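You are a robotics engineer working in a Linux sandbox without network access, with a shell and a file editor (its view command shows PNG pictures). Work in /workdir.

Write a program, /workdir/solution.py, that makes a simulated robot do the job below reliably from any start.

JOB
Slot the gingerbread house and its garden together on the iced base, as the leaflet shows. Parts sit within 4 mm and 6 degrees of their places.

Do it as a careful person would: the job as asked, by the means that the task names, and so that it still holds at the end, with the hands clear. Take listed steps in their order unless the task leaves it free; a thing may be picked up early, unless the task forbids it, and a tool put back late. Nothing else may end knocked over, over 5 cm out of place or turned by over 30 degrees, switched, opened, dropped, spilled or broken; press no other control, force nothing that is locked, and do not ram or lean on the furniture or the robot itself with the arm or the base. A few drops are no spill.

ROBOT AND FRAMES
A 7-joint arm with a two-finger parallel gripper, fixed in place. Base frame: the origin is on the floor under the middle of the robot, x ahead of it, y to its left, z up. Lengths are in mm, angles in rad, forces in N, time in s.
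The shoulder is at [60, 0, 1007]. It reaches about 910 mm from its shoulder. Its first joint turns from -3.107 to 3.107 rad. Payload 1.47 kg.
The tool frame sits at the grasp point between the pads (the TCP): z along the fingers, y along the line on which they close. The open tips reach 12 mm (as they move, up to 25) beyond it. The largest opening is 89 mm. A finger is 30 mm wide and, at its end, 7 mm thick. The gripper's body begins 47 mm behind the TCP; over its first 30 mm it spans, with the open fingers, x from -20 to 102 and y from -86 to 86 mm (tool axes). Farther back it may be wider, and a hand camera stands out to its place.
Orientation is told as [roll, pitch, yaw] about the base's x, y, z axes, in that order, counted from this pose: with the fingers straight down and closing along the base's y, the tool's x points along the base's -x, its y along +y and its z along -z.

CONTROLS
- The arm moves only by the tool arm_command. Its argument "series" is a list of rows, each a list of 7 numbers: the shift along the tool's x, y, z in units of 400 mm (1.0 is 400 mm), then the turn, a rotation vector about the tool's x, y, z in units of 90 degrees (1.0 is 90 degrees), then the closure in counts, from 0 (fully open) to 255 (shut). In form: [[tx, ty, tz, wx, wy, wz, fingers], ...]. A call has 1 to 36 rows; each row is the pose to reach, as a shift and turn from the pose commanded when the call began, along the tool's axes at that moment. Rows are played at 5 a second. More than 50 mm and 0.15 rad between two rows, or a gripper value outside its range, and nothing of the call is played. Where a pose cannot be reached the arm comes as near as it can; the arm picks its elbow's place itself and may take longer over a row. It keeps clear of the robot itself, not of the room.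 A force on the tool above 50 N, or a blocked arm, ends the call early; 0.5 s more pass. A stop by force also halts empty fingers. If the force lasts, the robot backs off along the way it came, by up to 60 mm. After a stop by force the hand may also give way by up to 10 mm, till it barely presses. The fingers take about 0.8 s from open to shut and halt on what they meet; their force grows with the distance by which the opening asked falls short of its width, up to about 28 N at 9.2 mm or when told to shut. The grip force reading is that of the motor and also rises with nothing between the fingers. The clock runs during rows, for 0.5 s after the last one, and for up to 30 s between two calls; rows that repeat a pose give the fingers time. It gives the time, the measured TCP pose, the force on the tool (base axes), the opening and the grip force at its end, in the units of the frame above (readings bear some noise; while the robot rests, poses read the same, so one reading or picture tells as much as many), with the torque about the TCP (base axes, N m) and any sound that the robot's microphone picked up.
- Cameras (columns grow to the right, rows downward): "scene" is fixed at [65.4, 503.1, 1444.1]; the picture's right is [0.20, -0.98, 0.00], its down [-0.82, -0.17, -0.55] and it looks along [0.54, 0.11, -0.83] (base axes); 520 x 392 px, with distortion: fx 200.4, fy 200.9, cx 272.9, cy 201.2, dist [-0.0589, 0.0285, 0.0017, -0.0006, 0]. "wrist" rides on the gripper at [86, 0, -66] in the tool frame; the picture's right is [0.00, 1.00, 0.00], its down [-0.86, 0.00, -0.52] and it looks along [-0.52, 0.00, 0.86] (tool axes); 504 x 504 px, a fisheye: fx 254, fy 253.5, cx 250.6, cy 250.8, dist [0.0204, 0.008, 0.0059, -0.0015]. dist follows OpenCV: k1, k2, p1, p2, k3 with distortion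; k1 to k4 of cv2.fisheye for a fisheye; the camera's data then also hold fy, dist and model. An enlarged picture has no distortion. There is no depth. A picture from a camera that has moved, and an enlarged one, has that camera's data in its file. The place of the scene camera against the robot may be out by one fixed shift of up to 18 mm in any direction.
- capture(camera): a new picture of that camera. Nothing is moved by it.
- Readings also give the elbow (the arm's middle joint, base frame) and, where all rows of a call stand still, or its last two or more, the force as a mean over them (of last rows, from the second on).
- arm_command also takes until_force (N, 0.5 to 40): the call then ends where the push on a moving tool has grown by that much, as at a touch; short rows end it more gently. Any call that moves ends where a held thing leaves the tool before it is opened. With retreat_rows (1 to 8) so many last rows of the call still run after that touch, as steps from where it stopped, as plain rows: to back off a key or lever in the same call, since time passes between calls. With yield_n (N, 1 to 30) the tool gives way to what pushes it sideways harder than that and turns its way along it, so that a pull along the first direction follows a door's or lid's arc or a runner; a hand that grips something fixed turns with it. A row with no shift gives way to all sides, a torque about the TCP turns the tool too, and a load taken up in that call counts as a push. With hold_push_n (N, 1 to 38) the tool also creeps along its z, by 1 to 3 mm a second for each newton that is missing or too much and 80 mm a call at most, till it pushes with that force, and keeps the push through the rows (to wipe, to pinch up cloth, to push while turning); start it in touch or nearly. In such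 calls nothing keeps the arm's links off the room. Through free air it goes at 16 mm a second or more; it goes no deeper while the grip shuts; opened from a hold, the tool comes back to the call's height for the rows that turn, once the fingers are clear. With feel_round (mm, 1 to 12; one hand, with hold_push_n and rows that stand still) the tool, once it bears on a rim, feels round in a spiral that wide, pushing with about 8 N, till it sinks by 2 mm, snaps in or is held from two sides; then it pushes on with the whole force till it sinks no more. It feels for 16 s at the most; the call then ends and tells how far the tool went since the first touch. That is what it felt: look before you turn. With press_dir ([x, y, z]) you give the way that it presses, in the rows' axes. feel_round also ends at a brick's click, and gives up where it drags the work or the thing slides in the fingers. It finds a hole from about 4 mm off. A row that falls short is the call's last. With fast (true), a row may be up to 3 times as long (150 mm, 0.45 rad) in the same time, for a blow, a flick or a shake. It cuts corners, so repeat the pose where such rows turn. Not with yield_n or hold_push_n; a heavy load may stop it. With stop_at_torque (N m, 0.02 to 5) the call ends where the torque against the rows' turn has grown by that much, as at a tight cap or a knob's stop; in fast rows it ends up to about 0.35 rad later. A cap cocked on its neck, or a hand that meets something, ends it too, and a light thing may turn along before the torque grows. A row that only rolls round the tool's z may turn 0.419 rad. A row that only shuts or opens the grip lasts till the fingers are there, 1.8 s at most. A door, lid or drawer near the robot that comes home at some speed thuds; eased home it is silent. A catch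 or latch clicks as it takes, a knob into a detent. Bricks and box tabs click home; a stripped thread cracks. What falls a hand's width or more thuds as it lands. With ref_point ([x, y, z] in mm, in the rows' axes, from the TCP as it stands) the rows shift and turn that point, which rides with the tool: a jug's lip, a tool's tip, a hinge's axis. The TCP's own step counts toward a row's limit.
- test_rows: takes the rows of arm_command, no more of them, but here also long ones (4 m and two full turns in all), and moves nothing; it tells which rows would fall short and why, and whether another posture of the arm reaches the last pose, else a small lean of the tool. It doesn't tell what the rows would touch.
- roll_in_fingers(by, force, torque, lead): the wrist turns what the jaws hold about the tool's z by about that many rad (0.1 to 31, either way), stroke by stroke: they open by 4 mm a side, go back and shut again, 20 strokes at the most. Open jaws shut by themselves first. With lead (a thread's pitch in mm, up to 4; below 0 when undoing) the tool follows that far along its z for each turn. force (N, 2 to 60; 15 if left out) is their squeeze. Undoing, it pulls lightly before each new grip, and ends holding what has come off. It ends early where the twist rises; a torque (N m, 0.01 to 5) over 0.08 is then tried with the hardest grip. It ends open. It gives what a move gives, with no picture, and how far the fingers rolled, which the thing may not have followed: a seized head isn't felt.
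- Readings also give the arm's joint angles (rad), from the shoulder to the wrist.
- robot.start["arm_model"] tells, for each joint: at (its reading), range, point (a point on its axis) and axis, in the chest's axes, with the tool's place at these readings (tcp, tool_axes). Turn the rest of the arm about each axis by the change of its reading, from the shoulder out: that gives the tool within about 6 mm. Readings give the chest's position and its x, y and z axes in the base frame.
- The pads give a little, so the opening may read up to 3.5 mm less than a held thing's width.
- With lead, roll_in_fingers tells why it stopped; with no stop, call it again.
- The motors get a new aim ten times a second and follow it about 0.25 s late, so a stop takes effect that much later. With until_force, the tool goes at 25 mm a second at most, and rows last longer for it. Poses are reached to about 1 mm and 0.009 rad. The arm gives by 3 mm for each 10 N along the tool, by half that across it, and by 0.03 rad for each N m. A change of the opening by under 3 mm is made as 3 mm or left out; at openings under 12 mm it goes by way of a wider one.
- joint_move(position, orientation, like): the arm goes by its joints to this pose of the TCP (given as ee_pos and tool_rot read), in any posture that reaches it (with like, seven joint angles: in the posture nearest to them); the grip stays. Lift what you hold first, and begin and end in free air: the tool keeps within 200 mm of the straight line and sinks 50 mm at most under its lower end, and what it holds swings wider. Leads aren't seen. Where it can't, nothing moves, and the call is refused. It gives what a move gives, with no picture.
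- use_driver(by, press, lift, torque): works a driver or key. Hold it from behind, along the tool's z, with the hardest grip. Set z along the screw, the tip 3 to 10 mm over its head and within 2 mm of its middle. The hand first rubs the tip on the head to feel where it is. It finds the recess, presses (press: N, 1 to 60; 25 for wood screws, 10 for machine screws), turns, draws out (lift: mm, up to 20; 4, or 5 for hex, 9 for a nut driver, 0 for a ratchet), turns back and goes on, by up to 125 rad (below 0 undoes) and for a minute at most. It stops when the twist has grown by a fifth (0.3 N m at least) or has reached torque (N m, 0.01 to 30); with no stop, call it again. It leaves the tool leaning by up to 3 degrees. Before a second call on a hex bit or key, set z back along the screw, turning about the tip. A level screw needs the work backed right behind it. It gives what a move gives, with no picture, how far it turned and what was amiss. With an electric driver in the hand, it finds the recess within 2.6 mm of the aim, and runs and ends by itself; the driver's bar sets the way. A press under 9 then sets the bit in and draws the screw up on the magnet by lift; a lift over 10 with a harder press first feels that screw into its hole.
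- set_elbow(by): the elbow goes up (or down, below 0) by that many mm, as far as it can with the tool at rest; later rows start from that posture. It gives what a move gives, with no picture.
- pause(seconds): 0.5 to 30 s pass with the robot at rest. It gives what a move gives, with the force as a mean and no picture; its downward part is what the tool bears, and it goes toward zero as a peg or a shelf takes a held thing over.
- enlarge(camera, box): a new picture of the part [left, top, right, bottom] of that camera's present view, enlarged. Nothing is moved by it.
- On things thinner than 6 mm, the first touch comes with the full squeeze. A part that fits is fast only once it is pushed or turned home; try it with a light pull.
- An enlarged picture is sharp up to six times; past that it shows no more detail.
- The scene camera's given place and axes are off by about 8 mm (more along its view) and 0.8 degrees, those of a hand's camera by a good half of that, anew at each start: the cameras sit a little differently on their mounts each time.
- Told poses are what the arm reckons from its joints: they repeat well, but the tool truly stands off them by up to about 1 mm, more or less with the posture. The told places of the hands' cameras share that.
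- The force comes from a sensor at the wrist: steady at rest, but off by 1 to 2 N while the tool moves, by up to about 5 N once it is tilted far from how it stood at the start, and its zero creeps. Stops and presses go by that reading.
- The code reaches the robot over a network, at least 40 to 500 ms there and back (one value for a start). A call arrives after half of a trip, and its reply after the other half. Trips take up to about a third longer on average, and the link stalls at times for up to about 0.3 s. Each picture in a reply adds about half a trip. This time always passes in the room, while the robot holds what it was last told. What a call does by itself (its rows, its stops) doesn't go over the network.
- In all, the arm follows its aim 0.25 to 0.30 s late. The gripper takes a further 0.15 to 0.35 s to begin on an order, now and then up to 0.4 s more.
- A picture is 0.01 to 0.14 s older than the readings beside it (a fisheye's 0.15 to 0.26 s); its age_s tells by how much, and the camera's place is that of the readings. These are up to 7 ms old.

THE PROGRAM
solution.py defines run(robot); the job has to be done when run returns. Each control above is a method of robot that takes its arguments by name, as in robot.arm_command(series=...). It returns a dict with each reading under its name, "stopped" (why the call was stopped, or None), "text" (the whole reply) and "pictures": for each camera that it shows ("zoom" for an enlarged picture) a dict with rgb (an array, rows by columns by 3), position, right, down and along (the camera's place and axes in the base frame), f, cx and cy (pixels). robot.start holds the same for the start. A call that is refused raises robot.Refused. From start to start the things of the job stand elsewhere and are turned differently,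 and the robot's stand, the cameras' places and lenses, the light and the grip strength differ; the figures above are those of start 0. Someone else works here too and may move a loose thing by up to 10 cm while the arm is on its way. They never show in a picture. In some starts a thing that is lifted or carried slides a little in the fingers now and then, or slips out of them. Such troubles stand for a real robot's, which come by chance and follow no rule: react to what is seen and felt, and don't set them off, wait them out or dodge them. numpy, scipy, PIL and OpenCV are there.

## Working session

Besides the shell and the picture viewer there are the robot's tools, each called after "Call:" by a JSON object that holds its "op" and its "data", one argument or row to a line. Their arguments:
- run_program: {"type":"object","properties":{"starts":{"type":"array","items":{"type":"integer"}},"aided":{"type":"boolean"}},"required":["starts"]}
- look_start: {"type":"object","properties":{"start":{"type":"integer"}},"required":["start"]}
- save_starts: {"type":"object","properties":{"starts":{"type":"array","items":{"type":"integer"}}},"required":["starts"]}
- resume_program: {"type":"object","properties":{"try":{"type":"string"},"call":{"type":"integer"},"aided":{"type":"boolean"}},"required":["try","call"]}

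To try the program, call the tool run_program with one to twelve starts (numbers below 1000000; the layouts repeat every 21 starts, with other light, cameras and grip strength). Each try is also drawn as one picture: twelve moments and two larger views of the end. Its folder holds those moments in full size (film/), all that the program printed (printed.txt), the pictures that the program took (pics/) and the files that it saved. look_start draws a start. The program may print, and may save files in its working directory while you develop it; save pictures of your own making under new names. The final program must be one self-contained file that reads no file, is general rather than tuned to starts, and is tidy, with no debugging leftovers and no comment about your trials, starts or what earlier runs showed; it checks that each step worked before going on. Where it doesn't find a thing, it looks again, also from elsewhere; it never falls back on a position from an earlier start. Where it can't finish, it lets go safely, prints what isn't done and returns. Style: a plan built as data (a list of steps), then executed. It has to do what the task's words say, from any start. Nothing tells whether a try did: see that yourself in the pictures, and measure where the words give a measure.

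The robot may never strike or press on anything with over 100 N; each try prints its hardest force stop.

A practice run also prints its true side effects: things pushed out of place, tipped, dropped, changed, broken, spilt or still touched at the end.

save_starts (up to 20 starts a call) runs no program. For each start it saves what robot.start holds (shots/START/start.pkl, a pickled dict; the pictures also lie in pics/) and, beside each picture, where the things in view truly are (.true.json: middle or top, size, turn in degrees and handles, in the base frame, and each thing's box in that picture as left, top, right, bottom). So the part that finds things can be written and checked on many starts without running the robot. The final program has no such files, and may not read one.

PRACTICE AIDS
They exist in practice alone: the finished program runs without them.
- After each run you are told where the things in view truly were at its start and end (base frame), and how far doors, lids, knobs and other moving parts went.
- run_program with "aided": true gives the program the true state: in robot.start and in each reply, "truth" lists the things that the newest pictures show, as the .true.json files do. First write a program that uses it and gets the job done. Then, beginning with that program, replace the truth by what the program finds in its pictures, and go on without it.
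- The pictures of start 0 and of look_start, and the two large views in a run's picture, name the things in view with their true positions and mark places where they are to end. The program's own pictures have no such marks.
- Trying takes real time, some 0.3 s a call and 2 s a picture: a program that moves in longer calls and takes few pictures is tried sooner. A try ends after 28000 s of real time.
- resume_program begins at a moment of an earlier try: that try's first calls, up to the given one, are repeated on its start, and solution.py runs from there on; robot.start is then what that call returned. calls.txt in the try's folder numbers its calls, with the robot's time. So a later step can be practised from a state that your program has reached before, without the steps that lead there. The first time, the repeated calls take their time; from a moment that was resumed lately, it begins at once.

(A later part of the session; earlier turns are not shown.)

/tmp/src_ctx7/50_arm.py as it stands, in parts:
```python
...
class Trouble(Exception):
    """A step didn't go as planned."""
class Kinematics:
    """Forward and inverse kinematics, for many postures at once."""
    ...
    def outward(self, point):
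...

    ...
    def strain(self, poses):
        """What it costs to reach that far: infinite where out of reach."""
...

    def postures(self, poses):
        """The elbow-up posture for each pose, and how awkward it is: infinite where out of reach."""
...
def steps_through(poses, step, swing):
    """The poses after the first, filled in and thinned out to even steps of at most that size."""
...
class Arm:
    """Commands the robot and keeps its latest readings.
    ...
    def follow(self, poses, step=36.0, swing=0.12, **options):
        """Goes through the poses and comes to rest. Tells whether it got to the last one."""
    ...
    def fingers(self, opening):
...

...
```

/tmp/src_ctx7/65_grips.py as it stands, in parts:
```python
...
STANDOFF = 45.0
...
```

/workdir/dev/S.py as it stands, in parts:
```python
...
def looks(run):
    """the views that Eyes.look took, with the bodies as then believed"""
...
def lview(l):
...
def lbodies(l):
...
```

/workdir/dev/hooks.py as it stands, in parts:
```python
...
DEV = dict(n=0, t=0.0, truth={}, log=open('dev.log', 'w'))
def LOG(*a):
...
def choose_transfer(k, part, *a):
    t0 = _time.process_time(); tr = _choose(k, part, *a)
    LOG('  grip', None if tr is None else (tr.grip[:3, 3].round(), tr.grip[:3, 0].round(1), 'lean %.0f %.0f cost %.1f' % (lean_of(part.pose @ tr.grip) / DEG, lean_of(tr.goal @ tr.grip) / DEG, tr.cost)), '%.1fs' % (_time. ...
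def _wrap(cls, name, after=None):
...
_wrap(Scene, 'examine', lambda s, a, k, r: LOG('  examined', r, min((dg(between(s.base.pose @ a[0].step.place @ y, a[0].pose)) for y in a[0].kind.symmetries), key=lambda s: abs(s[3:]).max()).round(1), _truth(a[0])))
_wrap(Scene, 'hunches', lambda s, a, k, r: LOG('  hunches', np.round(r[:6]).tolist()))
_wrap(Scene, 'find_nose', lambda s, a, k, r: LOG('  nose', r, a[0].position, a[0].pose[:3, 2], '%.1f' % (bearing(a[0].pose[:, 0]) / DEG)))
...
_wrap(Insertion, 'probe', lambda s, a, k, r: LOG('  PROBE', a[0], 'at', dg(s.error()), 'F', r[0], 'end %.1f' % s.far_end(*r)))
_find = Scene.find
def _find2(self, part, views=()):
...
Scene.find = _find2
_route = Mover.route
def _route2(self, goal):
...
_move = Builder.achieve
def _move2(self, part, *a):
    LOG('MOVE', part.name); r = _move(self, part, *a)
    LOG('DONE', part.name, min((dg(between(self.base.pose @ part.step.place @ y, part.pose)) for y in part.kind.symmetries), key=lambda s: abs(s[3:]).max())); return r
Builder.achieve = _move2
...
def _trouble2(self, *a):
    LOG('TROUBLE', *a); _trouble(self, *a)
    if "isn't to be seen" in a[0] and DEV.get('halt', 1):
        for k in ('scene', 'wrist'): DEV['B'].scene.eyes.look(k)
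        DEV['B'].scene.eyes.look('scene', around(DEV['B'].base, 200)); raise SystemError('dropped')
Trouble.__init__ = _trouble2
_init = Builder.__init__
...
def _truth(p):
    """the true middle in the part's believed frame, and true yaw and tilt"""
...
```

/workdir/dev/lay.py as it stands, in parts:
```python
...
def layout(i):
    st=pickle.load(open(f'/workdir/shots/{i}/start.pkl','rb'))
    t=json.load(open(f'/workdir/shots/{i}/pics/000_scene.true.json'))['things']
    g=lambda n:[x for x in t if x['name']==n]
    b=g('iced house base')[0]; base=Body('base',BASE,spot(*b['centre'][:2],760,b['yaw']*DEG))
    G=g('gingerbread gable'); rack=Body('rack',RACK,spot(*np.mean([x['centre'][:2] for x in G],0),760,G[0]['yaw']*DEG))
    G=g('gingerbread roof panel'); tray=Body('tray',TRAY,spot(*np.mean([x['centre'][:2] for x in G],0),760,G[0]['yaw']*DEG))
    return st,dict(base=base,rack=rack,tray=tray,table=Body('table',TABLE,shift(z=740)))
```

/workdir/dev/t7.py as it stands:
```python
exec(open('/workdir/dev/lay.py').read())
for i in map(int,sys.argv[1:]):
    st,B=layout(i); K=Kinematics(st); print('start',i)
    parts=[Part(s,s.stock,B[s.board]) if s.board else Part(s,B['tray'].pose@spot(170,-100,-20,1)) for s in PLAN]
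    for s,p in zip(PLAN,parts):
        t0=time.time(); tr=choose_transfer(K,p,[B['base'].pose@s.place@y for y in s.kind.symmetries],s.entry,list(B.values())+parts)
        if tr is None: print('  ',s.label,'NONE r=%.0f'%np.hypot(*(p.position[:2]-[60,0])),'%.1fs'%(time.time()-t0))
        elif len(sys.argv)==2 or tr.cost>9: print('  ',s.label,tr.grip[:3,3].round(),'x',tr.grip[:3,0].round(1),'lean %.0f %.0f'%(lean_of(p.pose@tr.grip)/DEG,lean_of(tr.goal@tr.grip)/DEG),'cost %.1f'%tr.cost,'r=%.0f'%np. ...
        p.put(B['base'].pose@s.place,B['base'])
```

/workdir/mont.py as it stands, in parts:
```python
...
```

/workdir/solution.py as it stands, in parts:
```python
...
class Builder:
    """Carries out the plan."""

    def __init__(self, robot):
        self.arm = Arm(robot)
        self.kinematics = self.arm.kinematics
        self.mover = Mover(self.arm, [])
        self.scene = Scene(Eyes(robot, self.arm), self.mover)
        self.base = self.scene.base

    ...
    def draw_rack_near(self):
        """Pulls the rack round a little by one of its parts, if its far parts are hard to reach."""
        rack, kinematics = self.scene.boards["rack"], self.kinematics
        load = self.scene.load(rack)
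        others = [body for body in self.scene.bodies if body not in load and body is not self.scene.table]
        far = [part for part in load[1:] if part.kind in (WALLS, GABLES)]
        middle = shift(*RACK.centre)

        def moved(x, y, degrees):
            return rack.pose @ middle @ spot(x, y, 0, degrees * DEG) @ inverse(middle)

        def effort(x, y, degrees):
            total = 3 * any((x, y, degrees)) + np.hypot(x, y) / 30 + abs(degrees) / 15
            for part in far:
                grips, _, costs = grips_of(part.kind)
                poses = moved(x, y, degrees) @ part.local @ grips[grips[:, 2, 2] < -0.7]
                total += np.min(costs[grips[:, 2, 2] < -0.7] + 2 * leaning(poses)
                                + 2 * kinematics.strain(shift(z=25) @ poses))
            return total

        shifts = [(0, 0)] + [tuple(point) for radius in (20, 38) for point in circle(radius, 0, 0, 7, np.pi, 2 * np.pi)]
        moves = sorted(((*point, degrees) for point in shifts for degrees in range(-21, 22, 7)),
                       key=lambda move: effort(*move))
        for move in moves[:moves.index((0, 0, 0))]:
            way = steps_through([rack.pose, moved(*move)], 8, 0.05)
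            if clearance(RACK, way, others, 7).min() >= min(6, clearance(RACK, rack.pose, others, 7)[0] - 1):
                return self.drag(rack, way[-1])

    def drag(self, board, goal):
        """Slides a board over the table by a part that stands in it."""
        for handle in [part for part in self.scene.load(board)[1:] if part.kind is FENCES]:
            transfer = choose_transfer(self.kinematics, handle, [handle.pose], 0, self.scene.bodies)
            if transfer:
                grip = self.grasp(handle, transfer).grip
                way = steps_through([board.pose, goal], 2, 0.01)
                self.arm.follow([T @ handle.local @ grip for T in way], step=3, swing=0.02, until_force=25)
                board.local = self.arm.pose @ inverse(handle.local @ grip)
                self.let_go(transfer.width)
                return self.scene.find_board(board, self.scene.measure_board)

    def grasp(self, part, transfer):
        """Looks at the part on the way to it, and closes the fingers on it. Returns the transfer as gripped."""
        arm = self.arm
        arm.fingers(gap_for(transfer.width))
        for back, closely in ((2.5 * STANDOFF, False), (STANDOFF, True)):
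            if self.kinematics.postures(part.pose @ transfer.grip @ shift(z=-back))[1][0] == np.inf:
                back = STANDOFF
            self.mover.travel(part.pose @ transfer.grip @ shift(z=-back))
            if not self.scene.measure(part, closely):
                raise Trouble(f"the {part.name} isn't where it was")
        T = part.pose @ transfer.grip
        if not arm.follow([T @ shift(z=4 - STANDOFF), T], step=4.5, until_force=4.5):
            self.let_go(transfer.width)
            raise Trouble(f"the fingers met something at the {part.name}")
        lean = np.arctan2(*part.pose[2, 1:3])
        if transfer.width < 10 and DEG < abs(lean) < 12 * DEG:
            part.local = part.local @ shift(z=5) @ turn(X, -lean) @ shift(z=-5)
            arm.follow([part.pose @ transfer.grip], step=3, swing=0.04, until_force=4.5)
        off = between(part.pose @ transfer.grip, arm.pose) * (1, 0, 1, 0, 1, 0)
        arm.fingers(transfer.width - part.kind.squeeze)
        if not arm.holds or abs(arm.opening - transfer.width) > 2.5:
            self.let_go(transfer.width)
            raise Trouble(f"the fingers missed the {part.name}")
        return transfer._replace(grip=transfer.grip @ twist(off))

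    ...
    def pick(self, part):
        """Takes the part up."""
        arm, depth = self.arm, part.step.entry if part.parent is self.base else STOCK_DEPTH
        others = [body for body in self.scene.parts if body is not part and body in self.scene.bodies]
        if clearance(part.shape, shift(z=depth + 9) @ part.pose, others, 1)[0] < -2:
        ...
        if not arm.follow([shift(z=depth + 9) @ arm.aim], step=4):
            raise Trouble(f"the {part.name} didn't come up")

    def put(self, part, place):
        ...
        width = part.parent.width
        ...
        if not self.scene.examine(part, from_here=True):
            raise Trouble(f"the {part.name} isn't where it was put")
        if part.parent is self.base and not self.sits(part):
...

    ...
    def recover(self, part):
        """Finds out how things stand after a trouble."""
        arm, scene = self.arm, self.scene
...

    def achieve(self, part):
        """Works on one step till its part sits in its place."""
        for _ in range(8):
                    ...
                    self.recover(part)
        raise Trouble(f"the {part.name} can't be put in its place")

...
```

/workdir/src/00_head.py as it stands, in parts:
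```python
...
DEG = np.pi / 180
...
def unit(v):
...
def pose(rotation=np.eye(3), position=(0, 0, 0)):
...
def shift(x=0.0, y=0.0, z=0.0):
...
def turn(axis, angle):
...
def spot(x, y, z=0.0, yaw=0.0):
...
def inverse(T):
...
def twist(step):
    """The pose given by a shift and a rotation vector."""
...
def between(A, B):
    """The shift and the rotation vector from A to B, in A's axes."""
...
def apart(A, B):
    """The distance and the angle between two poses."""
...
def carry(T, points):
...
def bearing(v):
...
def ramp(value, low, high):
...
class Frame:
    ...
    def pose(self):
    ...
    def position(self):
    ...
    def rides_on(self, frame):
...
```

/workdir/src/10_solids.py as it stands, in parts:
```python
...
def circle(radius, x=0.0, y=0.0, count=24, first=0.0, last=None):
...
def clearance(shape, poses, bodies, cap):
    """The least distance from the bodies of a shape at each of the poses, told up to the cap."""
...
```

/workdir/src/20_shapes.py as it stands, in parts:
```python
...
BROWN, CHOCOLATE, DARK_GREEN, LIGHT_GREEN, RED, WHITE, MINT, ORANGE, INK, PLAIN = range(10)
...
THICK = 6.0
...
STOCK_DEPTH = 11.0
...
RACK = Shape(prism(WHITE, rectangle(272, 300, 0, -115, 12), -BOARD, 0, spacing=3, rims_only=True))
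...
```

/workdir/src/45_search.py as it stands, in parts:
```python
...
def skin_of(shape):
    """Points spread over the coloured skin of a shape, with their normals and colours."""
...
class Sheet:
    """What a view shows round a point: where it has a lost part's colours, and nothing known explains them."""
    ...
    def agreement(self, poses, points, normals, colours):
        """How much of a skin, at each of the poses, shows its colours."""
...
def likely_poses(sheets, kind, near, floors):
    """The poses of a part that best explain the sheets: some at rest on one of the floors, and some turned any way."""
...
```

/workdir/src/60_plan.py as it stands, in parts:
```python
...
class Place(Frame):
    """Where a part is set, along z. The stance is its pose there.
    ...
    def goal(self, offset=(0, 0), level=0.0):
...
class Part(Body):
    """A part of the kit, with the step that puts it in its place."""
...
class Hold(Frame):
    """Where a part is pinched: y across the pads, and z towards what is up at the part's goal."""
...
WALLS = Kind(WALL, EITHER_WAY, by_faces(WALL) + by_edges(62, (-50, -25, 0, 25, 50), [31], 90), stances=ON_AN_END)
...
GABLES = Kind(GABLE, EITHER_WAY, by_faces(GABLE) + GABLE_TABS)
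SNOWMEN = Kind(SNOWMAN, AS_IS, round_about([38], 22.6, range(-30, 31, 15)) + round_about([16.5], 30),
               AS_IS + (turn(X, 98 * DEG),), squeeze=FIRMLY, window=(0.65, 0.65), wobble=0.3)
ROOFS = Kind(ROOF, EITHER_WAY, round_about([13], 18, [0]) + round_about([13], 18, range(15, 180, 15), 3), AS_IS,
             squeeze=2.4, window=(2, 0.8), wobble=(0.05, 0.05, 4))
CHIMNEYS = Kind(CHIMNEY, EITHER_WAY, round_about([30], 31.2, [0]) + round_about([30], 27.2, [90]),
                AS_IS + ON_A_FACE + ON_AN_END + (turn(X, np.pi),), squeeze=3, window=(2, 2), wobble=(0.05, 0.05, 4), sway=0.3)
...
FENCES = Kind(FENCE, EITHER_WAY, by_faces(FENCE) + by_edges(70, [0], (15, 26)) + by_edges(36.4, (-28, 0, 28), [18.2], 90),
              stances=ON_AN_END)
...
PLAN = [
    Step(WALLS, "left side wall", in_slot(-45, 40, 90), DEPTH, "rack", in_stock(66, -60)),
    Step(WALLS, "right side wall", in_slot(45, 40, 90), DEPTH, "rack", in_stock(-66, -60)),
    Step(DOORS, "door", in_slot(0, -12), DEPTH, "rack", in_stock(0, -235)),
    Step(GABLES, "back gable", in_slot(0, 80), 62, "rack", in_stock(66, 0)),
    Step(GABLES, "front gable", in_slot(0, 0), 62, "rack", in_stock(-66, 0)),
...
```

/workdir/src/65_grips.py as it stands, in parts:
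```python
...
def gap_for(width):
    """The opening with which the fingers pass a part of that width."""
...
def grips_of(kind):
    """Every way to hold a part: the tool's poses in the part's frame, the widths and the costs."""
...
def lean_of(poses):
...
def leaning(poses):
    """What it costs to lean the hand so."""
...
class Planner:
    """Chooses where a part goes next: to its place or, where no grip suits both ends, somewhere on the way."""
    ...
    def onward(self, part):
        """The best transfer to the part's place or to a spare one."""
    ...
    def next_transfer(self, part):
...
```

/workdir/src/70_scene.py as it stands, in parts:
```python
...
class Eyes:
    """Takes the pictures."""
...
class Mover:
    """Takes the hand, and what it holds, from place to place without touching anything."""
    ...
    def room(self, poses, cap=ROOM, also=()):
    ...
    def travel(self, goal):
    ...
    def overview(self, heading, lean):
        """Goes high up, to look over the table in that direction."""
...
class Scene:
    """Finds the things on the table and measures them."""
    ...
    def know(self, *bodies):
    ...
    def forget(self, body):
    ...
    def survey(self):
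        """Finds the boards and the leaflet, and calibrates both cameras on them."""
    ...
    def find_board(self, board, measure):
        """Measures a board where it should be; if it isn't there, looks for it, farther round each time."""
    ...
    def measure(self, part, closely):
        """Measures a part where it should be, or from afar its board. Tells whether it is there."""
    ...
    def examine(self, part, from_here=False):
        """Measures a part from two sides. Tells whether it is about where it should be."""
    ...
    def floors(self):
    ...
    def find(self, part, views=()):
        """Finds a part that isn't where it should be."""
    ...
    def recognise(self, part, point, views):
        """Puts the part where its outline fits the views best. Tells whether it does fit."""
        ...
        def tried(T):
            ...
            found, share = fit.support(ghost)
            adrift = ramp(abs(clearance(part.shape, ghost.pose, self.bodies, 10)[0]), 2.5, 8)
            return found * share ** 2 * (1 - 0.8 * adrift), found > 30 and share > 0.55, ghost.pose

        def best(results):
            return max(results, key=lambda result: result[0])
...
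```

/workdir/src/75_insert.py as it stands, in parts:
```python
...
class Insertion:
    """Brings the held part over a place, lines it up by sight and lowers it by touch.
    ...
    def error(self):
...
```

```bash
cd /workdir && cat > src/80_build.py <<'EOF'
# ---------------------------------------------------------------------------------------------
# Doing the steps
# ---------------------------------------------------------------------------------------------

class Builder:
    """Carries out the plan."""

    ROUNDS = 10

    def __init__(self, robot):
        self.arm = Arm(robot)
        self.kinematics = self.arm.kinematics
        self.mover = Mover(self.arm, [])
        self.scene = Scene(Eyes(robot, self.arm), self.mover)
        self.planner, self.base = Planner(self.scene), self.scene.base

    def prepare(self):
        self.arm.fingers(gap_for(THICK))
        views = self.scene.survey()
        for part in self.scene.parts:
            if part.step.board is None:
                with suppress(Trouble):
                    self.scene.find(part, views)
        with suppress(Trouble):
            self.draw_rack_near()

    def draw_rack_near(self):
        """Pulls the rack round a little by one of its parts, if its far parts are hard to reach."""
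        rack, kinematics = self.scene.boards["rack"], self.kinematics
        load = self.scene.load(rack)
        others = [body for body in self.scene.bodies if body not in load and body is not self.scene.table]
        far = [part for part in load[1:] if part.kind in (WALLS, GABLES)]
        middle = shift(*RACK.centre)

        def moved(x, y, degrees):
            return rack.pose @ middle @ spot(x, y, 0, degrees * DEG) @ inverse(middle)

        def effort(x, y, degrees):
            total = 3 * any((x, y, degrees)) + np.hypot(x, y) / 30 + abs(degrees) / 15
            for part in far:
                grips, widths, costs = grips_of(part.kind)
                usual = (grips[:, 2, 2] < -0.7) & (widths == THICK)
                poses = moved(x, y, degrees) @ part.local @ grips[usual]
                total += np.min(costs[usual] + 2 * leaning(poses) + 2 * kinematics.strain(shift(z=25) @ poses))
            return total

        shifts = [(0, 0)] + [tuple(point) for radius in (20, 38) for point in circle(radius, 0, 0, 7, np.pi, 2 * np.pi)]
        moves = sorted(((*point, degrees) for point in shifts for degrees in range(-21, 22, 7)),
                       key=lambda move: effort(*move))
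        for move in moves[:moves.index((0, 0, 0))]:
            way = steps_through([rack.pose, moved(*move)], 8, 0.05)
            if clearance(RACK, way, others, 7).min() >= min(6, clearance(RACK, rack.pose, others, 7)[0] - 1):
                return self.drag(rack, way[-1])

    def drag(self, board, goal):
        """Slides a board over the table by a part that stands in it."""
        for handle in [part for part in self.scene.load(board)[1:] if part.kind is FENCES]:
            transfer = self.planner.best(handle, [Place(handle.pose, board, 0)])
            if transfer:
                grip = self.grasp(handle, transfer).grip
                way = steps_through([board.pose, goal], 2, 0.01)
                self.arm.follow([T @ handle.local @ grip for T in way], step=3, swing=0.02, until_force=25)
                board.local = self.arm.pose @ inverse(handle.local @ grip)
                self.let_go(transfer.width)
                return self.scene.find_board(board, self.scene.measure_board)

    def grasp(self, part, transfer):
        """Looks at the part on the way to it, and closes the fingers on it. Returns the transfer as gripped."""
        arm = self.arm
        arm.fingers(gap_for(transfer.width))
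        for back, closely in ((2.5 * STANDOFF, False), (STANDOFF, True)):
            T = part.pose @ transfer.grip @ shift(z=-back)
            if self.kinematics.postures(T)[1][0] == np.inf or self.mover.room(T)[0] < 3:
                T = part.pose @ transfer.grip @ shift(z=-STANDOFF)
            self.mover.travel(T)
            if not self.scene.measure(part, closely):
                raise Trouble(f"the {part.name} isn't where it was")
        T = part.pose @ transfer.grip
        if not arm.follow([T @ shift(z=4 - STANDOFF), T], step=4.5, until_force=4.5) and apart(arm.pose, T)[0] > 2.5:
            self.let_go(transfer.width)
            raise Trouble(f"the fingers met something at the {part.name}")
        lean = np.arctan2(*part.pose[2, 1:3])
        if part.parent and transfer.width < 10 and DEG < abs(lean) < 12 * DEG:
            part.local = part.local @ shift(z=5) @ turn(X, -lean) @ shift(z=-5)
            arm.follow([part.pose @ transfer.grip], step=3, swing=0.04, until_force=4.5)
        off = between(part.pose @ transfer.grip, arm.pose) * (1, 0, 1, 0, 1, 0)
        arm.fingers(transfer.width - part.kind.squeeze)
        if not (arm.holds and -3.6 < arm.opening - transfer.width < 2.5):
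            self.let_go(transfer.width)
            raise Trouble(f"the fingers missed the {part.name}")
        return transfer._replace(grip=transfer.grip @ twist(off))

    def let_go(self, width):
        self.arm.fingers(gap_for(width))
        self.arm.follow([self.arm.aim @ shift(z=-STANDOFF)], step=10)

    def is_covered(self, part):
        others = [other for other in self.scene.parts if other is not part and other in self.scene.bodies]
        return part.parent is self.base and clearance(part.shape, shift(z=20) @ part.pose, others, 1)[0] < -2

    def way_up(self):
        """The move that frees a loose part once it is held: straight up, or aslant from under something."""
        def rubbing(way):
            poses = [shift(*way * distance) @ self.arm.aim for distance in range(4, 37, 4)]
            return ramp(-self.mover.room(poses, 2), -1, 2).sum() - way[2] + self.kinematics.strain(poses[-1]) / 10

        return 30 * min([Z] + [unit((x, y, z)) for z in (6, 2, 0.8, 0.2) for x, y in circle(1, count=8)], key=rubbing)

    def pick(self, part):
        """Takes the part up."""
        arm, depth = self.arm, part.step.entry if part.parent is self.base else STOCK_DEPTH
        if self.is_covered(part):
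            raise Trouble(f"something rests on the {part.name}")
        transfer = self.grasp(part, self.planner.next_transfer(part))
        origin = Place(part.pose, part.parent, depth)
        Hold(arm.tool, part, transfer, origin)
        if not arm.follow([shift(*((depth + 9) * Z if origin.parent else self.way_up())) @ arm.aim], step=4):
            raise Trouble(f"the {part.name} didn't come up")

    def sits(self, part):
        distance, angle = part.error(self.base)
        return part in self.scene.bodies and not part.rides_on(self.arm.tool) and distance < 3 and angle < 4.5 * DEG

    def put(self, part):
        """Sets the held part where it is to go, lets go and looks at it."""
        hold = part.parent
        Insertion(self.scene, part).run()
        reached = part.pose
        part.put(hold.place.goal(), self.base)
        if not self.sits(part):
            part.put(reached)
        self.let_go(hold.width)
        if not self.scene.examine(part, from_here=True):
            raise Trouble(f"the {part.name} isn't where it was put")
        if part.parent and not self.sits(part):
            self.scene.examine(part)

    def recover(self, part):
        """Finds out how things stand after a trouble."""
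        arm, scene = self.arm, self.scene
        if part.rides_on(arm.tool):
            hold = part.parent
            if arm.holds:
                return scene.find_board(self.base, scene.measure_board)
            part.put(part.pose)
            scene.forget(part)
            for place in (hold.origin, hold.place):
                if np.linalg.norm((place.goal() - part.pose)[:2, 3]) < 15:
                    part.put(place.goal(), place.parent)
                    scene.know(part)
            self.let_go(hold.width)
        if part in scene.bodies:
            if part.parent:
                scene.find_board(part.parent, scene.measure_board)
            if not scene.examine(part):
                scene.forget(part)

    def achieve(self, part):
        """Works on one step till its part sits in its place."""
        for _ in range(self.ROUNDS):
            try:
                if part not in self.scene.bodies:
                    self.scene.find(part)
                if not self.sits(part):
                    if not part.rides_on(self.arm.tool):
                        self.pick(part)
                    self.put(part)
                if self.sits(part):
                    return part.put(part.pose, self.base)
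            except Trouble:
                with suppress(Trouble):
                    self.recover(part)
        raise Trouble(f"the {part.name} can't be put in its place")

    def inspect(self, part):
        """Looks at a finished step once more, and mends it if it no longer holds."""
        if not self.is_covered(part):
            if not (self.scene.examine(part) and self.sits(part)) and not self.scene.examine(part):
                self.scene.forget(part)
            self.achieve(part)

    def build(self):
        self.prepare()
        for stage in (self.achieve, self.inspect):
            for part in self.scene.parts:
                stage(part)

    def withdraw(self):
        """Sets down what the hand may still hold, and takes the hand clear."""
        arm, scene = self.arm, self.scene
        for part in [part for part in scene.parts if part.rides_on(arm.tool)]:
            hold = part.parent
            with suppress(Trouble):
                self.mover.travel(shift(z=hold.origin.entry + 15) @ hold.origin.pose @ inverse(part.pose) @ arm.pose)
            arm.follow([shift(z=scene.table.position[2] - arm.pose[2, 3]) @ arm.aim], step=4, until_force=3)
            part.put(part.pose)
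            self.let_go(hold.width)
        with suppress(Trouble):
            self.mover.overview(np.clip(bearing(self.kinematics.outward(self.base.position)), -2, 2), 0)


def run(robot):
    builder = Builder(robot)
    try:
        builder.build()
    except (Trouble, robot.Refused) as trouble:
        print(f"Stopped: {trouble}.")
    left = [part.name for part in builder.scene.parts if not builder.sits(part)]
    with suppress(robot.Refused):
        builder.withdraw()
    print(f"Not in place: {', '.join(left)}." if left else "The house and its garden are built.")
EOF
python3 - <<'EOF'
import sys
sys.path.insert(0,'/workdir/dev'); from ed import sub
sub('70_scene.py','''            adrift = ramp(abs(clearance(part.shape, ghost.pose, self.bodies, 10)[0]), 2.5, 8)
''','''            adrift = ramp(abs(clearance(part.shape, ghost.pose, self.bodies, 10)[0]), 2.5, 8)
            found *= all(np.mean(body.shape.distance(carry(inverse(body.pose) @ ghost.pose, part.shape.points)) < 1) < 0.6
                         for body in known if isinstance(body, Part))
''')
s=open('/workdir/dev/hooks.py').read()
s=s.replace("lean_of(tr.goal @ tr.grip) / DEG, tr.cost))","lean_of(tr.place.goal() @ tr.grip) / DEG, tr.cost), 'w', tr.width, 'to', carry(inverse(DEV['B'].base.pose), tr.place.position).round())")
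s=s.replace("_wrap(Scene, 'hunches', lambda s, a, k, r: LOG('  hunches', np.round(r[:6]).tolist()))","""_wrap(Scene, 'oddities', lambda s, a, k, r: LOG('  oddities', np.round(r[:6]).tolist()))
_wrap(Scene, 'recognise', lambda s, a, k, r: LOG('  RECOGNISE', r, a[1].round(), a[0].middle.round(1), a[0].pose[2, :3], _truth(a[0])))
_wrap(Builder, 'way_up', lambda s, a, k, r: LOG('  way_up', r))""")
a=s.index("_find = Scene.find"); b=s.index("_route = Mover.route")
s=s[:a]+s[b:]
a=s.index("""    if "isn't to be seen" in a[0]"""); b=s.index("Trouble.__init__ = _trouble2")
s=s[:a]+s[b:]
s=s.replace("""    LOG('MOVE', part.name); r = _move(self, part, *a)
""","""    if self.sits(part): return _move(self, part, *a)
    LOG('MOVE', part.name); r = _move(self, part, *a)
""")
open('/workdir/dev/hooks.py','w').write(s)
s=open('/workdir/dev/lay.py').read()
s=s.replace("spot(*b['centre'][:2],760,","spot(*b['centre'][:2],761,")
s+='''
class FakeMover: pass
def fake_scene(i):
    st,B=layout(i); sc=Scene.__new__(Scene); sc.mover=FakeMover(); sc.mover.kinematics=Kinematics(st)
    sc.table=B['table']; sc.base=B['base']; sc.boards={k:B[k] for k in ('base','rack','tray')}
    sc.parts=[Part(s,s.stock,B[s.board]) if s.board else Part(s,B['tray'].pose@spot(170,-100,-20,1)) for s in PLAN]
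    sc.bodies=list(B.values())+sc.parts
    return sc
def show(sc,p,tr):
    if tr is None: return 'NONE r=%.0f'%np.hypot(*(p.middle[:2]-[60,0]))
    to=carry(inverse(sc.base.pose),tr.place.position).round()
    return '%s w%.0f x%s lean %.0f %.0f cost %.1f r=%.0f to %s %s'%(tr.grip[:3,3].round(),tr.width,tr.grip[:3,0].round(1),lean_of(p.pose@tr.grip)/DEG,lean_of(tr.place.goal()@tr.grip)/DEG,tr.cost,np.hypot(*(p.middle[:2]-[60,0])),to,'' if tr.place.parent else 'LAY')
'''
open('/workdir/dev/lay.py','w').write(s)
open('/workdir/dev/t7.py','w').write('''exec(open('/workdir/dev/lay.py').read())
t0=time.time()
for k in {s.kind for s in PLAN}: grips_of(k)
print('grips %.1fs'%(time.time()-t0),[len(grips_of(s.kind)[0]) for s in PLAN])
for i in map(int,sys.argv[1:]):
    sc=fake_scene(i); P=Planner(sc); print('start',i)
    for p in sc.parts:
        t0=time.time(); tr=P.onward(p)
        if len(sys.argv)==2 or tr is None or tr.cost>9 or (tr.width>9 and p.kind not in (SNOWMEN,ROOFS,CHIMNEYS)): print('  ',p.name,show(sc,p,tr),'%.1fs'%(time.time()-t0))
        p.put(sc.base.pose@p.step.place,sc.base)
''')
EOF
python3 dev/t7.py 8
```

```text
grips 24.2s [30583, 30583, 12990, 30550, 30550, 27318, 2232, 2232, 4320, 18372, 18372, 18692, 18692, 11358, 11358, 18078, 18078]
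start 8
   left side wall [-14.   0.  65.] w6 x[-0.9  0.  -0.3] lean 20 20 cost 2.7 r=635 to [-45.  40.  -9.]  2.1s
   right side wall [14.  0. 65.] w6 x[ 0.9  0.  -0.3] lean 20 20 cost 2.7 r=688 to [45. 40. -9.]  1.5s
   door [ 0.  0. 42.] w6 x[-1.  0.  0.] lean 0 0 cost 0.4 r=503 to [  0. -12.  -9.]  0.2s
   back gable [ 2.  0. 75.] w6 x[ 1.   0.  -0.2] lean 10 10 cost 0.3 r=692 to [ 0. 80. -9.]  0.2s
   front gable [ 1.  0. 85.] w6 x[ 0.9  0.  -0.5] lean 30 30 cost 2.2 r=741 to [ 0. -0. -9.]  0.2s
   snowman [-6. 11. 50.] w23 x[-0.4  0.7 -0.5] lean 30 30 cost 8.5 r=802 to [-112.   70.   -9.]  0.4s
   left roof panel [ 0. -5. 33.] w18 x[0. 1. 0.] lean 0 40 cost 8.1 r=697 to [-36.  40.  70.]  0.1s
   right roof panel [-3. -1. 38.] w18 x[-0.8 -0.2 -0.5] lean 30 13 cost 11.9 r=783 to [36. 40. 70.]  0.1s
   chimney [ 0.  0. 34.] w31 x[0. 1. 0.] lean 0 0 cost 0.3 r=619 to [ 0. 40. 97.]  0.1s
   left dark tree half [ 0.  0. 42.] w6 x[-1.  0.  0.] lean 0 0 cost 0.1 r=620 to [-102.  -35.   -9.]  0.2s
   right dark tree half [ 0.  0. 42.] w6 x[-1.  0.  0.] lean 0 0 cost 0.1 r=654 to [102. -35.  -9.]  0.2s
   left light tree half [-25.   0.  42.] w6 x[1. 0. 0.] lean 0 0 cost 4.5 r=590 to [-102.  -35.   -9.]  2.0s
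   right light tree half [-25.   0.  42.] w6 x[1. 0. 0.] lean 0 0 cost 4.4 r=567 to [102. -35.  -9.]  1.6s
   left candy cane [12.  0. 72.] w8 x[-1.   0.   0.2] lean 12 10 cost 3.9 r=597 to [-34. -58.  -9.]  0.5s
   right candy cane [12.  0. 72.] w8 x[-1.   0.   0.2] lean 12 10 cost 4.0 r=640 to [ 34. -58.  -9.]  0.4s
   left fence [ 0.  0. 42.] w6 x[1. 0. 0.] lean 0 0 cost 2.1 r=522 to [-78. -94.  -9.]  0.2s
   right fence [ 0.  0. 42.] w6 x[1. 0. 0.] lean 0 0 cost 1.8 r=585 to [ 78. -94.  -9.]  0.2s
```

```bash
cd /workdir && for r in 016_start0 016_start2 016_start4 016_start5 020_start8 025_start0 014_start3 013_start1 013_start6 013_start10 012_start7; do echo == $r; grep -nE "hunches|nose|MOVE" runs/$r/dev.log | head -4 | cut -c1-200; ls runs/$r/looks.pkl; done; cat dev/t10.py
```

```text
== 016_start0
31:  64.9   hunches [[830.0, 76.0, 769.0], [734.0, -192.0, 769.0], [1006.0, 80.0, 769.0], [-142.0, 712.0, 769.0], [-254.0, 788.0, 769.0], [974.0, 24.0, 769.0]]
50:  78.8   nose True [818.12  79.26 740.63] [0.01 0.   1.  ] -172.5
51:  78.8 MOVE left side wall
124: 179.3 MOVE right side wall
runs/016_start0/looks.pkl
== 016_start2
30:  55.5   hunches [[734.0, 108.0, 768.0], [698.0, -156.0, 768.0], [950.0, 68.0, 768.0], [986.0, 120.0, 768.0], [-186.0, 740.0, 768.0], [-246.0, 812.0, 768.0]]
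49:  67.9   nose True [750.83  92.15 759.3 ] [ 0.77 -0.62 -0.14] -75.9
67: 101.5 MOVE left side wall
102: 141.9 MOVE right side wall
runs/016_start2/looks.pkl
== 016_start4
30:  53.8   hunches [[582.0, -416.0, 770.0], [338.0, -548.0, 770.0], [406.0, -564.0, 770.0], [718.0, -576.0, 770.0], [714.0, -676.0, 770.0], [362.0, 704.0, 770.0]]
49:  65.3   nose True [ 577.65 -404.49  738.87] [0.02 0.02 1.  ] 58.5
69:  95.6 MOVE left side wall
228: 262.5 MOVE right side wall
runs/016_start4/looks.pkl
== 016_start5
30:  53.0   hunches [[558.0, -380.0, 769.0], [298.0, -664.0, 769.0], [294.0, -504.0, 769.0], [710.0, -528.0, 769.0], [330.0, 748.0, 769.0], [710.0, -632.0, 769.0]]
49:  65.0   nose True [ 553.37 -371.22  740.88] [ 0.01 -0.    1.  ] -165.1
50:  65.0 MOVE left side wall
84: 112.6 MOVE right side wall
runs/016_start5/looks.pkl
== 020_start8
33:  57.1   hunches [[602.0, -100.0, 769.0], [830.0, -376.0, 769.0], [154.0, 868.0, 769.0], [10.0, 576.0, 769.0], [226.0, 800.0, 769.0], [-30.0, 508.0, 769.0]]
51:  68.9   nose True [ 593.24 -104.03  741.03] [ 0.   -0.01  1.  ] 166.5
52:  68.9 MOVE left side wall
90: 116.4 MOVE right side wall
runs/020_start8/looks.pkl
== 025_start0
30:  62.0   hunches [[830.0, 76.0, 769.0], [734.0, -192.0, 769.0], [1006.0, 80.0, 769.0], [-138.0, 712.0, 769.0], [70.0, 924.0, 769.0], [978.0, 24.0, 769.0]]
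49:  76.2   nose True [817.81  79.74 740.47] [ 0.02 -0.    1.  ] -172.4
50:  76.2 MOVE left side wall
88: 140.7 MOVE right side wall
runs/025_start0/looks.pkl
== 014_start3
30:  62.0   hunches [[550.0, 4.0, 769.0], [734.0, -192.0, 769.0], [74.0, 932.0, 769.0], [-142.0, 680.0, 769.0], [-138.0, 720.0, 769.0], [-206.0, 780.0, 769.0]]
76: 137.5   hunches [[550.0, 12.0, 769.0], [734.0, -192.0, 769.0], [842.0, -320.0, 769.0], [-142.0, 676.0, 769.0], [-270.0, 784.0, 769.0], [622.0, -128.0, 769.0]]
runs/014_start3/looks.pkl
== 013_start1
== 013_start6
== 013_start10
== 012_start7
28:  52.4   hunches [[674.0, 482.0, 777.0], [550.0, 25.0, 777.0], [573.0, 565.0, 777.0], [731.0, 545.0, 777.0], [293.0, 472.0, 777.0], [783.0, 361.0, 777.0]]
72: 124.9   hunches [[794.0, 357.0, 777.0], [904.0, 413.0, 777.0], [666.0, 487.0, 777.0], [556.0, 22.0, 777.0], [579.0, 562.0, 777.0], [835.0, 487.0, 777.0]]
exec(open('/workdir/dev/S.py').read())
data=[]
for run,fits in (('020_start4',(75,76)),('020_start8',(123,124)),('020_start0',(124,125))):
    L=looks(run)
    for k,l in enumerate(L):
        if l['fit'] in fits:
            v,B=lview(l),lbodies(l); c=B['chimney']; Fit([v],[c],{c:freedom((3,3,.05),(.05,.05,2))},[B['tray'],c],6); data.append((v,B))
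def chim(L,W,H,t,bl,bw,notch): return Shape(prism(BROWN, mirrored([(0, notch), (bl/2, 0), (bl/2, H)]), -bw/2, bw/2, frame=UPRIGHT), prism(WHITE, rectangle(L, W, corner=1.5), H, H+t))
def score(p):
    sh=chim(*p); tot=0; out=[]
    for v,B in data:
        c=B['chimney']; keep=c.local; c.shape=sh
        f=Fit([v],[c],{c:freedom((2,2,.05),(.05,.05,2))},[B['tray'],c],2.5)
        m=np.concatenate([o.weights*np.exp(-(o.misses()[1]/1.2)**2) for o in f.outlines]); out.append(m.mean()); c.local=keep
    return np.mean(out)
p=[33,29,37,2.5,30,26,12.6]; best=score(p); print(best)
for step in (1,1,0.5,0.5):
    for k in range(len(p)):
        for s in (1,-1):
            while True:
                q=list(p); q[k]+=s*step; v=score(q)
                if v>best+1e-3: p,best=q,v
                else: break
    print(p,best)ls: cannot access 'runs/013_start1/looks.pkl': No such file or directory
ls: cannot access 'runs/013_start6/looks.pkl': No such file or directory
ls: cannot access 'runs/013_start10/looks.pkl': No such file or directory
ls: cannot access 'runs/012_start7/looks.pkl': No such file or directory
```

```bash
cd /workdir && cat > dev/t16.py <<'EOF'
exec(open('/workdir/dev/S.py').read())
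class M: pass
def offline_scene(l):
    B=lbodies(l); sc=Scene.__new__(Scene); sc.table=B['table']; sc.base=B['base']; sc.boards={k:B[k] for k in ('base','rack','tray')}
    sc.leaflet=B.get('leaflet'); steps={s.label:s for s in PLAN}
    sc.bodies=[Part(steps[n],b.pose) if n in steps else b for n,b in B.items()]
    return sc
if __name__=='__main__':
  for run,t0,t1,pt in (('016_start0',64.9,78.8,(830,76)),('016_start2',55.5,67.9,(734,108)),('016_start4',53.8,65.3,(582,-416)),('016_start5',53,65,(558,-380)),('020_start8',57.1,68.9,(602,-100)),('025_start0',62,76.2,(830,76))):
    L=[l for l in looks(run) if t0+.5<l['t']<=t1+.1]
    sc=offline_scene(L[0]); p=Part(PLAN[5],np.eye(4)); views=[lview(l) for l in L]
    t=time.time(); r=sc.recognise(p,np.r_[pt,768.],views); print(run,len(L),r,p.position,p.pose[:3,2],'%.1fs'%(time.time()-t))
EOF
python3 dev/t16.py
```

```text
016_start0 2 False [0. 0. 0.] [0. 0. 1.] 4.0s
016_start2 2 True [751.15  92.92 756.83] [ 0.77 -0.62 -0.14] 5.3s
016_start4 2 False [0. 0. 0.] [0. 0. 1.] 5.4s
016_start5 2 False [0. 0. 0.] [0. 0. 1.] 4.4s
020_start8 2 False [0. 0. 0.] [0. 0. 1.] 3.3s
025_start0 2 False [0. 0. 0.] [0. 0. 1.] 3.8s
```

```bash
cd /workdir && cat > dev/t17.py <<'EOF'
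__name__='x'; exec(open('/workdir/dev/t16.py').read())
ims=[]
for run,t0,t1,pt,true in (('016_start0',64.9,78.8,(830,76),(818.1,79.3,740.6)),('016_start4',53.8,65.3,(582,-416),(577.6,-404.5,739)),('020_start8',57.1,68.9,(602,-100),(593.2,-104,741))):
    L=[l for l in looks(run) if t0+.5<l['t']<=t1+.1]
    sc=offline_scene(L[0]); p=Part(PLAN[5],np.eye(4)); views=[lview(l) for l in L]; point=np.r_[pt,768.]
    known=[b for b in sc.bodies if b is not sc.table]
    sheets=[Sheet(v,p.shape,point,known) for v in views]
    skin=skin_of(p.shape); print(np.bincount(skin[2]))
    print('true',[s.agreement(shift(*true)[None],*skin) for s in sheets])
    for T in likely_poses(sheets,p.kind,point,sc.floors()[:2]): print(T[:3,3],T[:3,2],[s.agreement(T[None],*skin) for s in sheets])
    for v,s in zip(views,sheets):
        ims+=[cv2.resize(v.picture['rgb'][...,::-1],(300,300))]+[cv2.resize(cv2.cvtColor(np.uint8(127+127*s.evidence[c].T),cv2.COLOR_GRAY2BGR),(300,300)) for c in (CHOCOLATE,RED)]
cv2.imwrite('v/a.png',np.vstack([np.hstack(ims[k:k+6]) for k in range(0,len(ims),6)]))
EOF
python3 dev/t17.py
```

```text
[ 0 81  0  0 39]
true [array([0.09]), array([-0.25])]
[1001.13  126.19  761.14] [0. 0. 1.] [array([0.1]), array([0.])]
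[994.3  122.46 761.14] [0. 0. 1.] [array([0.09]), array([0.])]
[ 790.87 -112.94  827.09] [0.8  0.57 0.2 ] [array([0.]), array([0.17])]
[ 778.57 -107.76  816.78] [0.8  0.59 0.14] [array([0.]), array([0.17])]
[ 775.32 -115.85  810.54] [0.86 0.51 0.11] [array([0.]), array([0.17])]
[1013.4   110.08  857.37] [-0.71  0.34 -0.61] [array([0.17]), array([0.])]
[772.85 -87.12 821.25] [0.84 0.52 0.17] [array([0.]), array([0.17])]
[ 0 81  0  0 39]
true [array([0.03]), array([-0.17])]
[ 568.76 -432.58  761.82] [ 0.45  0.88 -0.14] [array([0.04]), array([0.09])]
[ 560.97 -424.99  761.82] [ 0.61  0.78 -0.14] [array([0.04]), array([0.09])]
[ 577.55 -346.4   724.12] [ 0.21 -0.88  0.43] [array([0.2]), array([0.16])]
[ 584.06 -347.98  720.14] [ 0.1  -0.86  0.5 ] [array([0.19]), array([0.16])]
[ 580.15 -343.05  734.34] [ 0.2  -0.9   0.39] [array([0.2]), array([0.15])]
[ 583.18 -346.37  729.  ] [ 0.14 -0.85  0.51] [array([0.2]), array([0.15])]
[ 597.96 -344.05  725.47] [-0.2  -0.84  0.5 ] [array([0.21]), array([0.13])]
[ 0 81  0  0 39]
true [array([-0.12]), array([-0.22])]
[508.48  -6.7  761.65] [-0.84 -0.52 -0.14] [array([0.07]), array([0.])]
[500.2   -1.69 761.65] [-0.75 -0.64 -0.14] [array([0.06]), array([0.])]
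[505.54 -87.41 893.49] [ 0.7  -0.45 -0.55] [array([0.17]), array([0.])]
[502.22 -79.94 880.59] [ 0.74 -0.56 -0.38] [array([0.17]), array([0.])]
[512.89 -85.24 900.43] [ 0.65 -0.49 -0.58] [array([0.17]), array([0.])]
[508.77 -81.65 892.65] [ 0.62 -0.53 -0.58] [array([0.17]), array([0.])]
[511.65 -80.53 893.41] [ 0.67 -0.59 -0.45] [array([0.16]), array([0.])]
```

View /workdir/v/a.png

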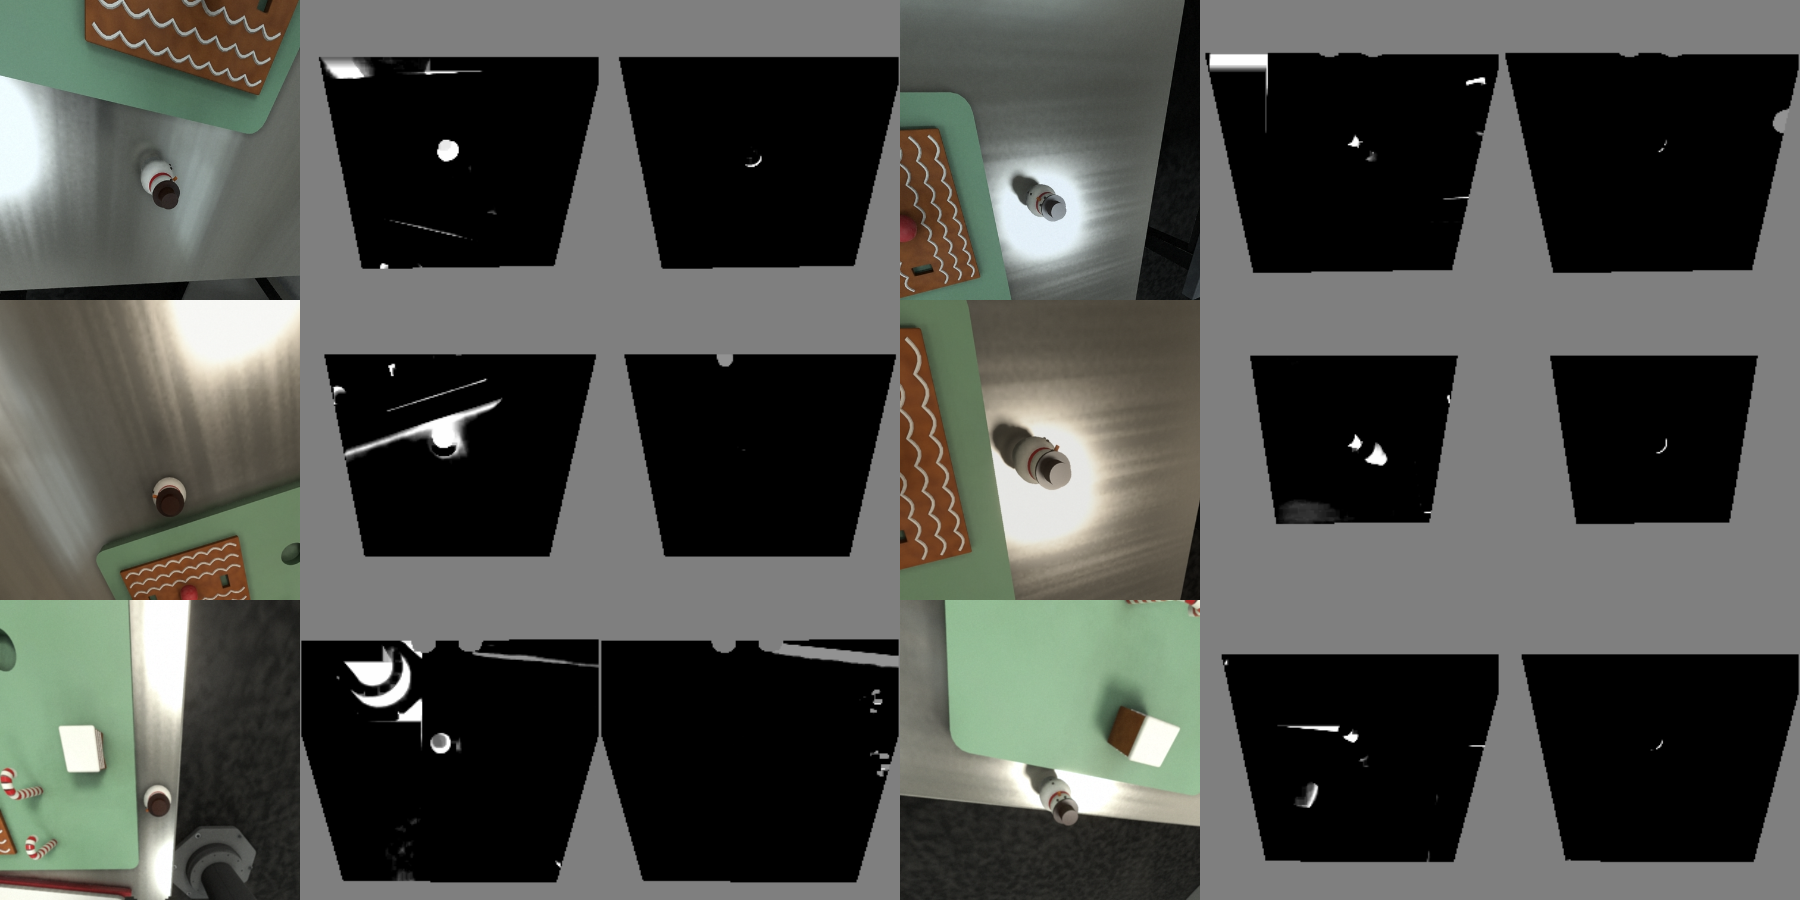

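```bash
cd /workdir && ls /tmp/src_ctx7; sed -n '/^class Sheet/,/^def grey_gains/p' /tmp/src_ctx7/45_search.py; sed -n '/def identify/,/def find_nose/p' /tmp/src_ctx7/70_scene.py
```

```text
00_head.py
10_solids.py
20_shapes.py
30_views.py
40_fit.py
45_search.py
50_arm.py
60_plan.py
65_grips.py
70_scene.py
75_insert.py
80_build.py
class Sheet:
    """The part of a view round a point, as seen square on, in which a shape's outline is sought."""

    SPAN, SIZE = 46, 82

    def __init__(self, view, shape, near):
        sight = unit(near - view.pose[:3, 3])
        right = unit(np.cross(sight, view.pose[:3, 1]))
        self.view, self.shape, self.cell = view, shape, max(shape.radius, 42) / 30
        self.frame = pose(np.c_[right, np.cross(sight, right), sight], near)
        steps = np.arange(-self.SIZE, self.SIZE + 1) * self.cell
        places = view.project(carry(self.frame, np.stack(np.meshgrid(steps, steps, [0], indexing="ij"), -1)[:, :, 0]))
        seen = view.shows(places, 4) & (view.sample(places, view.cover([view.hand], 2)) == 0)
        pixels = view.sample(places, cv2.GaussianBlur(view.pixels, None, 1.5))
        self.colours = {colour: np.float32(likeness(colour, pixels) * seen) for colour in set(shape.edges.colours)}
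        slopes = np.array(np.gradient(np.log(pixels + 0.1), axis=(0, 1)))
        strength, self.borders = np.sqrt((slopes ** 2).sum((0, 3))) + 1e-6, []
        for direction in circle(1, count=16)[:8]:
            square = np.linalg.norm(np.tensordot(direction, slopes, 1), axis=2) / strength
            border = np.float32(ramp(strength, 0.03, 0.3) * square ** 6 * seen)
            self.borders.append(border - cv2.blur(border, (9, 9)))

    def scores(self, T):
        """How well the shape, turned as T, matches with its middle at each cell."""
        edges, R = self.shape.edges, self.frame[:3, :3].T @ T[:3, :3]
        across = np.cross(edges.tangents, R[2])
        rim = np.flatnonzero(((edges.left @ R[2]) * (edges.right @ R[2]) < 0) & (np.linalg.norm(across, axis=1) > 0.25))
        rim = rim[np.linspace(0, len(rim) - 1, 70).astype(int)]
        outward = unit(across[rim] * np.sign((across * (edges.left + edges.right))[rim].sum(1))[:, None])
        rays = (edges.points[rim] + 0.8 * outward)[:, None] - np.arange(3, 50, 4)[:, None] * R[2]
        shown = self.shape.distance(rays, 1).min(1) > 0
        rim, outward = rim[shown], (outward[shown] @ R.T)[:, :2]
        points = ((edges.points[rim] - self.shape.centre) @ R.T)[:, :2] / self.cell + self.SIZE - self.SPAN
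        sectors, width = np.round(bearing(outward.T) / np.pi * 8).astype(int) % 8, 2 * self.SPAN + 1
        score = np.zeros((width, width), np.float32)
        for (i, j), (k, m), sector, colour in zip(np.round(points).astype(int), np.round(points - 1.5 * outward).astype(int),
                                                  sectors, edges.colours[rim]):
            score += (0.3 + self.borders[sector][i:i + width, j:j + width]) * (
                0.3 + self.colours[colour][k:k + width, m:m + width])
        return score / (len(rim) + 5)

    def cells(self, points):
        """The cells at which the points are seen, and whether they lie on the sheet."""
        eye, points = (carry(inverse(self.frame), p) for p in (self.view.pose[:3, 3], points))
        cells = np.round(points[:, :2] * (eye[2] / (eye[2] - points[:, 2:])) / self.cell).astype(int)
        return tuple(cells.clip(-self.SPAN, self.SPAN).T + self.SPAN), (np.abs(cells) <= self.SPAN).all(1)


def likely_poses(views, shape, turns, near, floor, rises, count):
    """The poses of a shape near a point, at some rises over the floor, that best match the views."""
    sheets, found = [Sheet(view, shape, near) for view in views], []
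    steps = np.arange(-Sheet.SPAN, Sheet.SPAN + 1) * sheets[0].cell
    grid = np.stack(np.meshgrid(near[0] + steps, near[1] + steps, floor + np.array(rises)), -1).reshape(-1, 3)
    for T in turns:
        middles, score = grid - Z * carry(T, shape.points - shape.centre)[:, 2].min(), 0
        for sheet in sheets:
            cells, inside = sheet.cells(middles)
            score += sheet.scores(T)[cells] * inside
        found.append((score.max(), pose(T[:3, :3], middles[score.argmax()]) @ shift(*-shape.centre)))
    best = []
    for _, T in sorted(found, key=lambda pair: -pair[0]):
        outline = carry(T, shape.points[::10])
        if all(shape.distance(carry(inverse(other), outline), 10).max() > 0.15 * shape.radius for other in best):
            best.append(T)
            if len(best) == count:
                break
    return best


def grey_gains(pixels):
    def identify(self, part, point):
        """Looks closely whether the part is near the point, and measures how it lies."""
        shape, views, table = part.shape, [], self.table.position[2]
        box = point + 2 * shape.radius * np.array(list(product((-1, 1), (-1, 1), (-0.5, 0.5))))
        for _ in self.mover.vantages(point, (220, 220)):
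            views.append(self.eyes.look("wrist", box))
        if not views:
            return False
        rests = [np.eye(4)] + [turn(Z, yaw * DEG) @ turn(X, 98 * DEG) for yaw in range(0, 360, 10)]
        best = (0, None)
        for T in likely_poses(views, shape, rests, point, table, [0], 8):
            part.put(T)
            share = Fit(views, [part], {part: freedom(6, (8, 8, 1))}, self.bodies + [part], 3).support(part)[1]
            best = max(best, (share, part.pose), key=lambda result: result[0])
        if best[0] > 0.6:
            part.put(best[1])
            self.find_nose(part, views)
        return best[0] > 0.6

    def find_nose(self, snowman, views):
```

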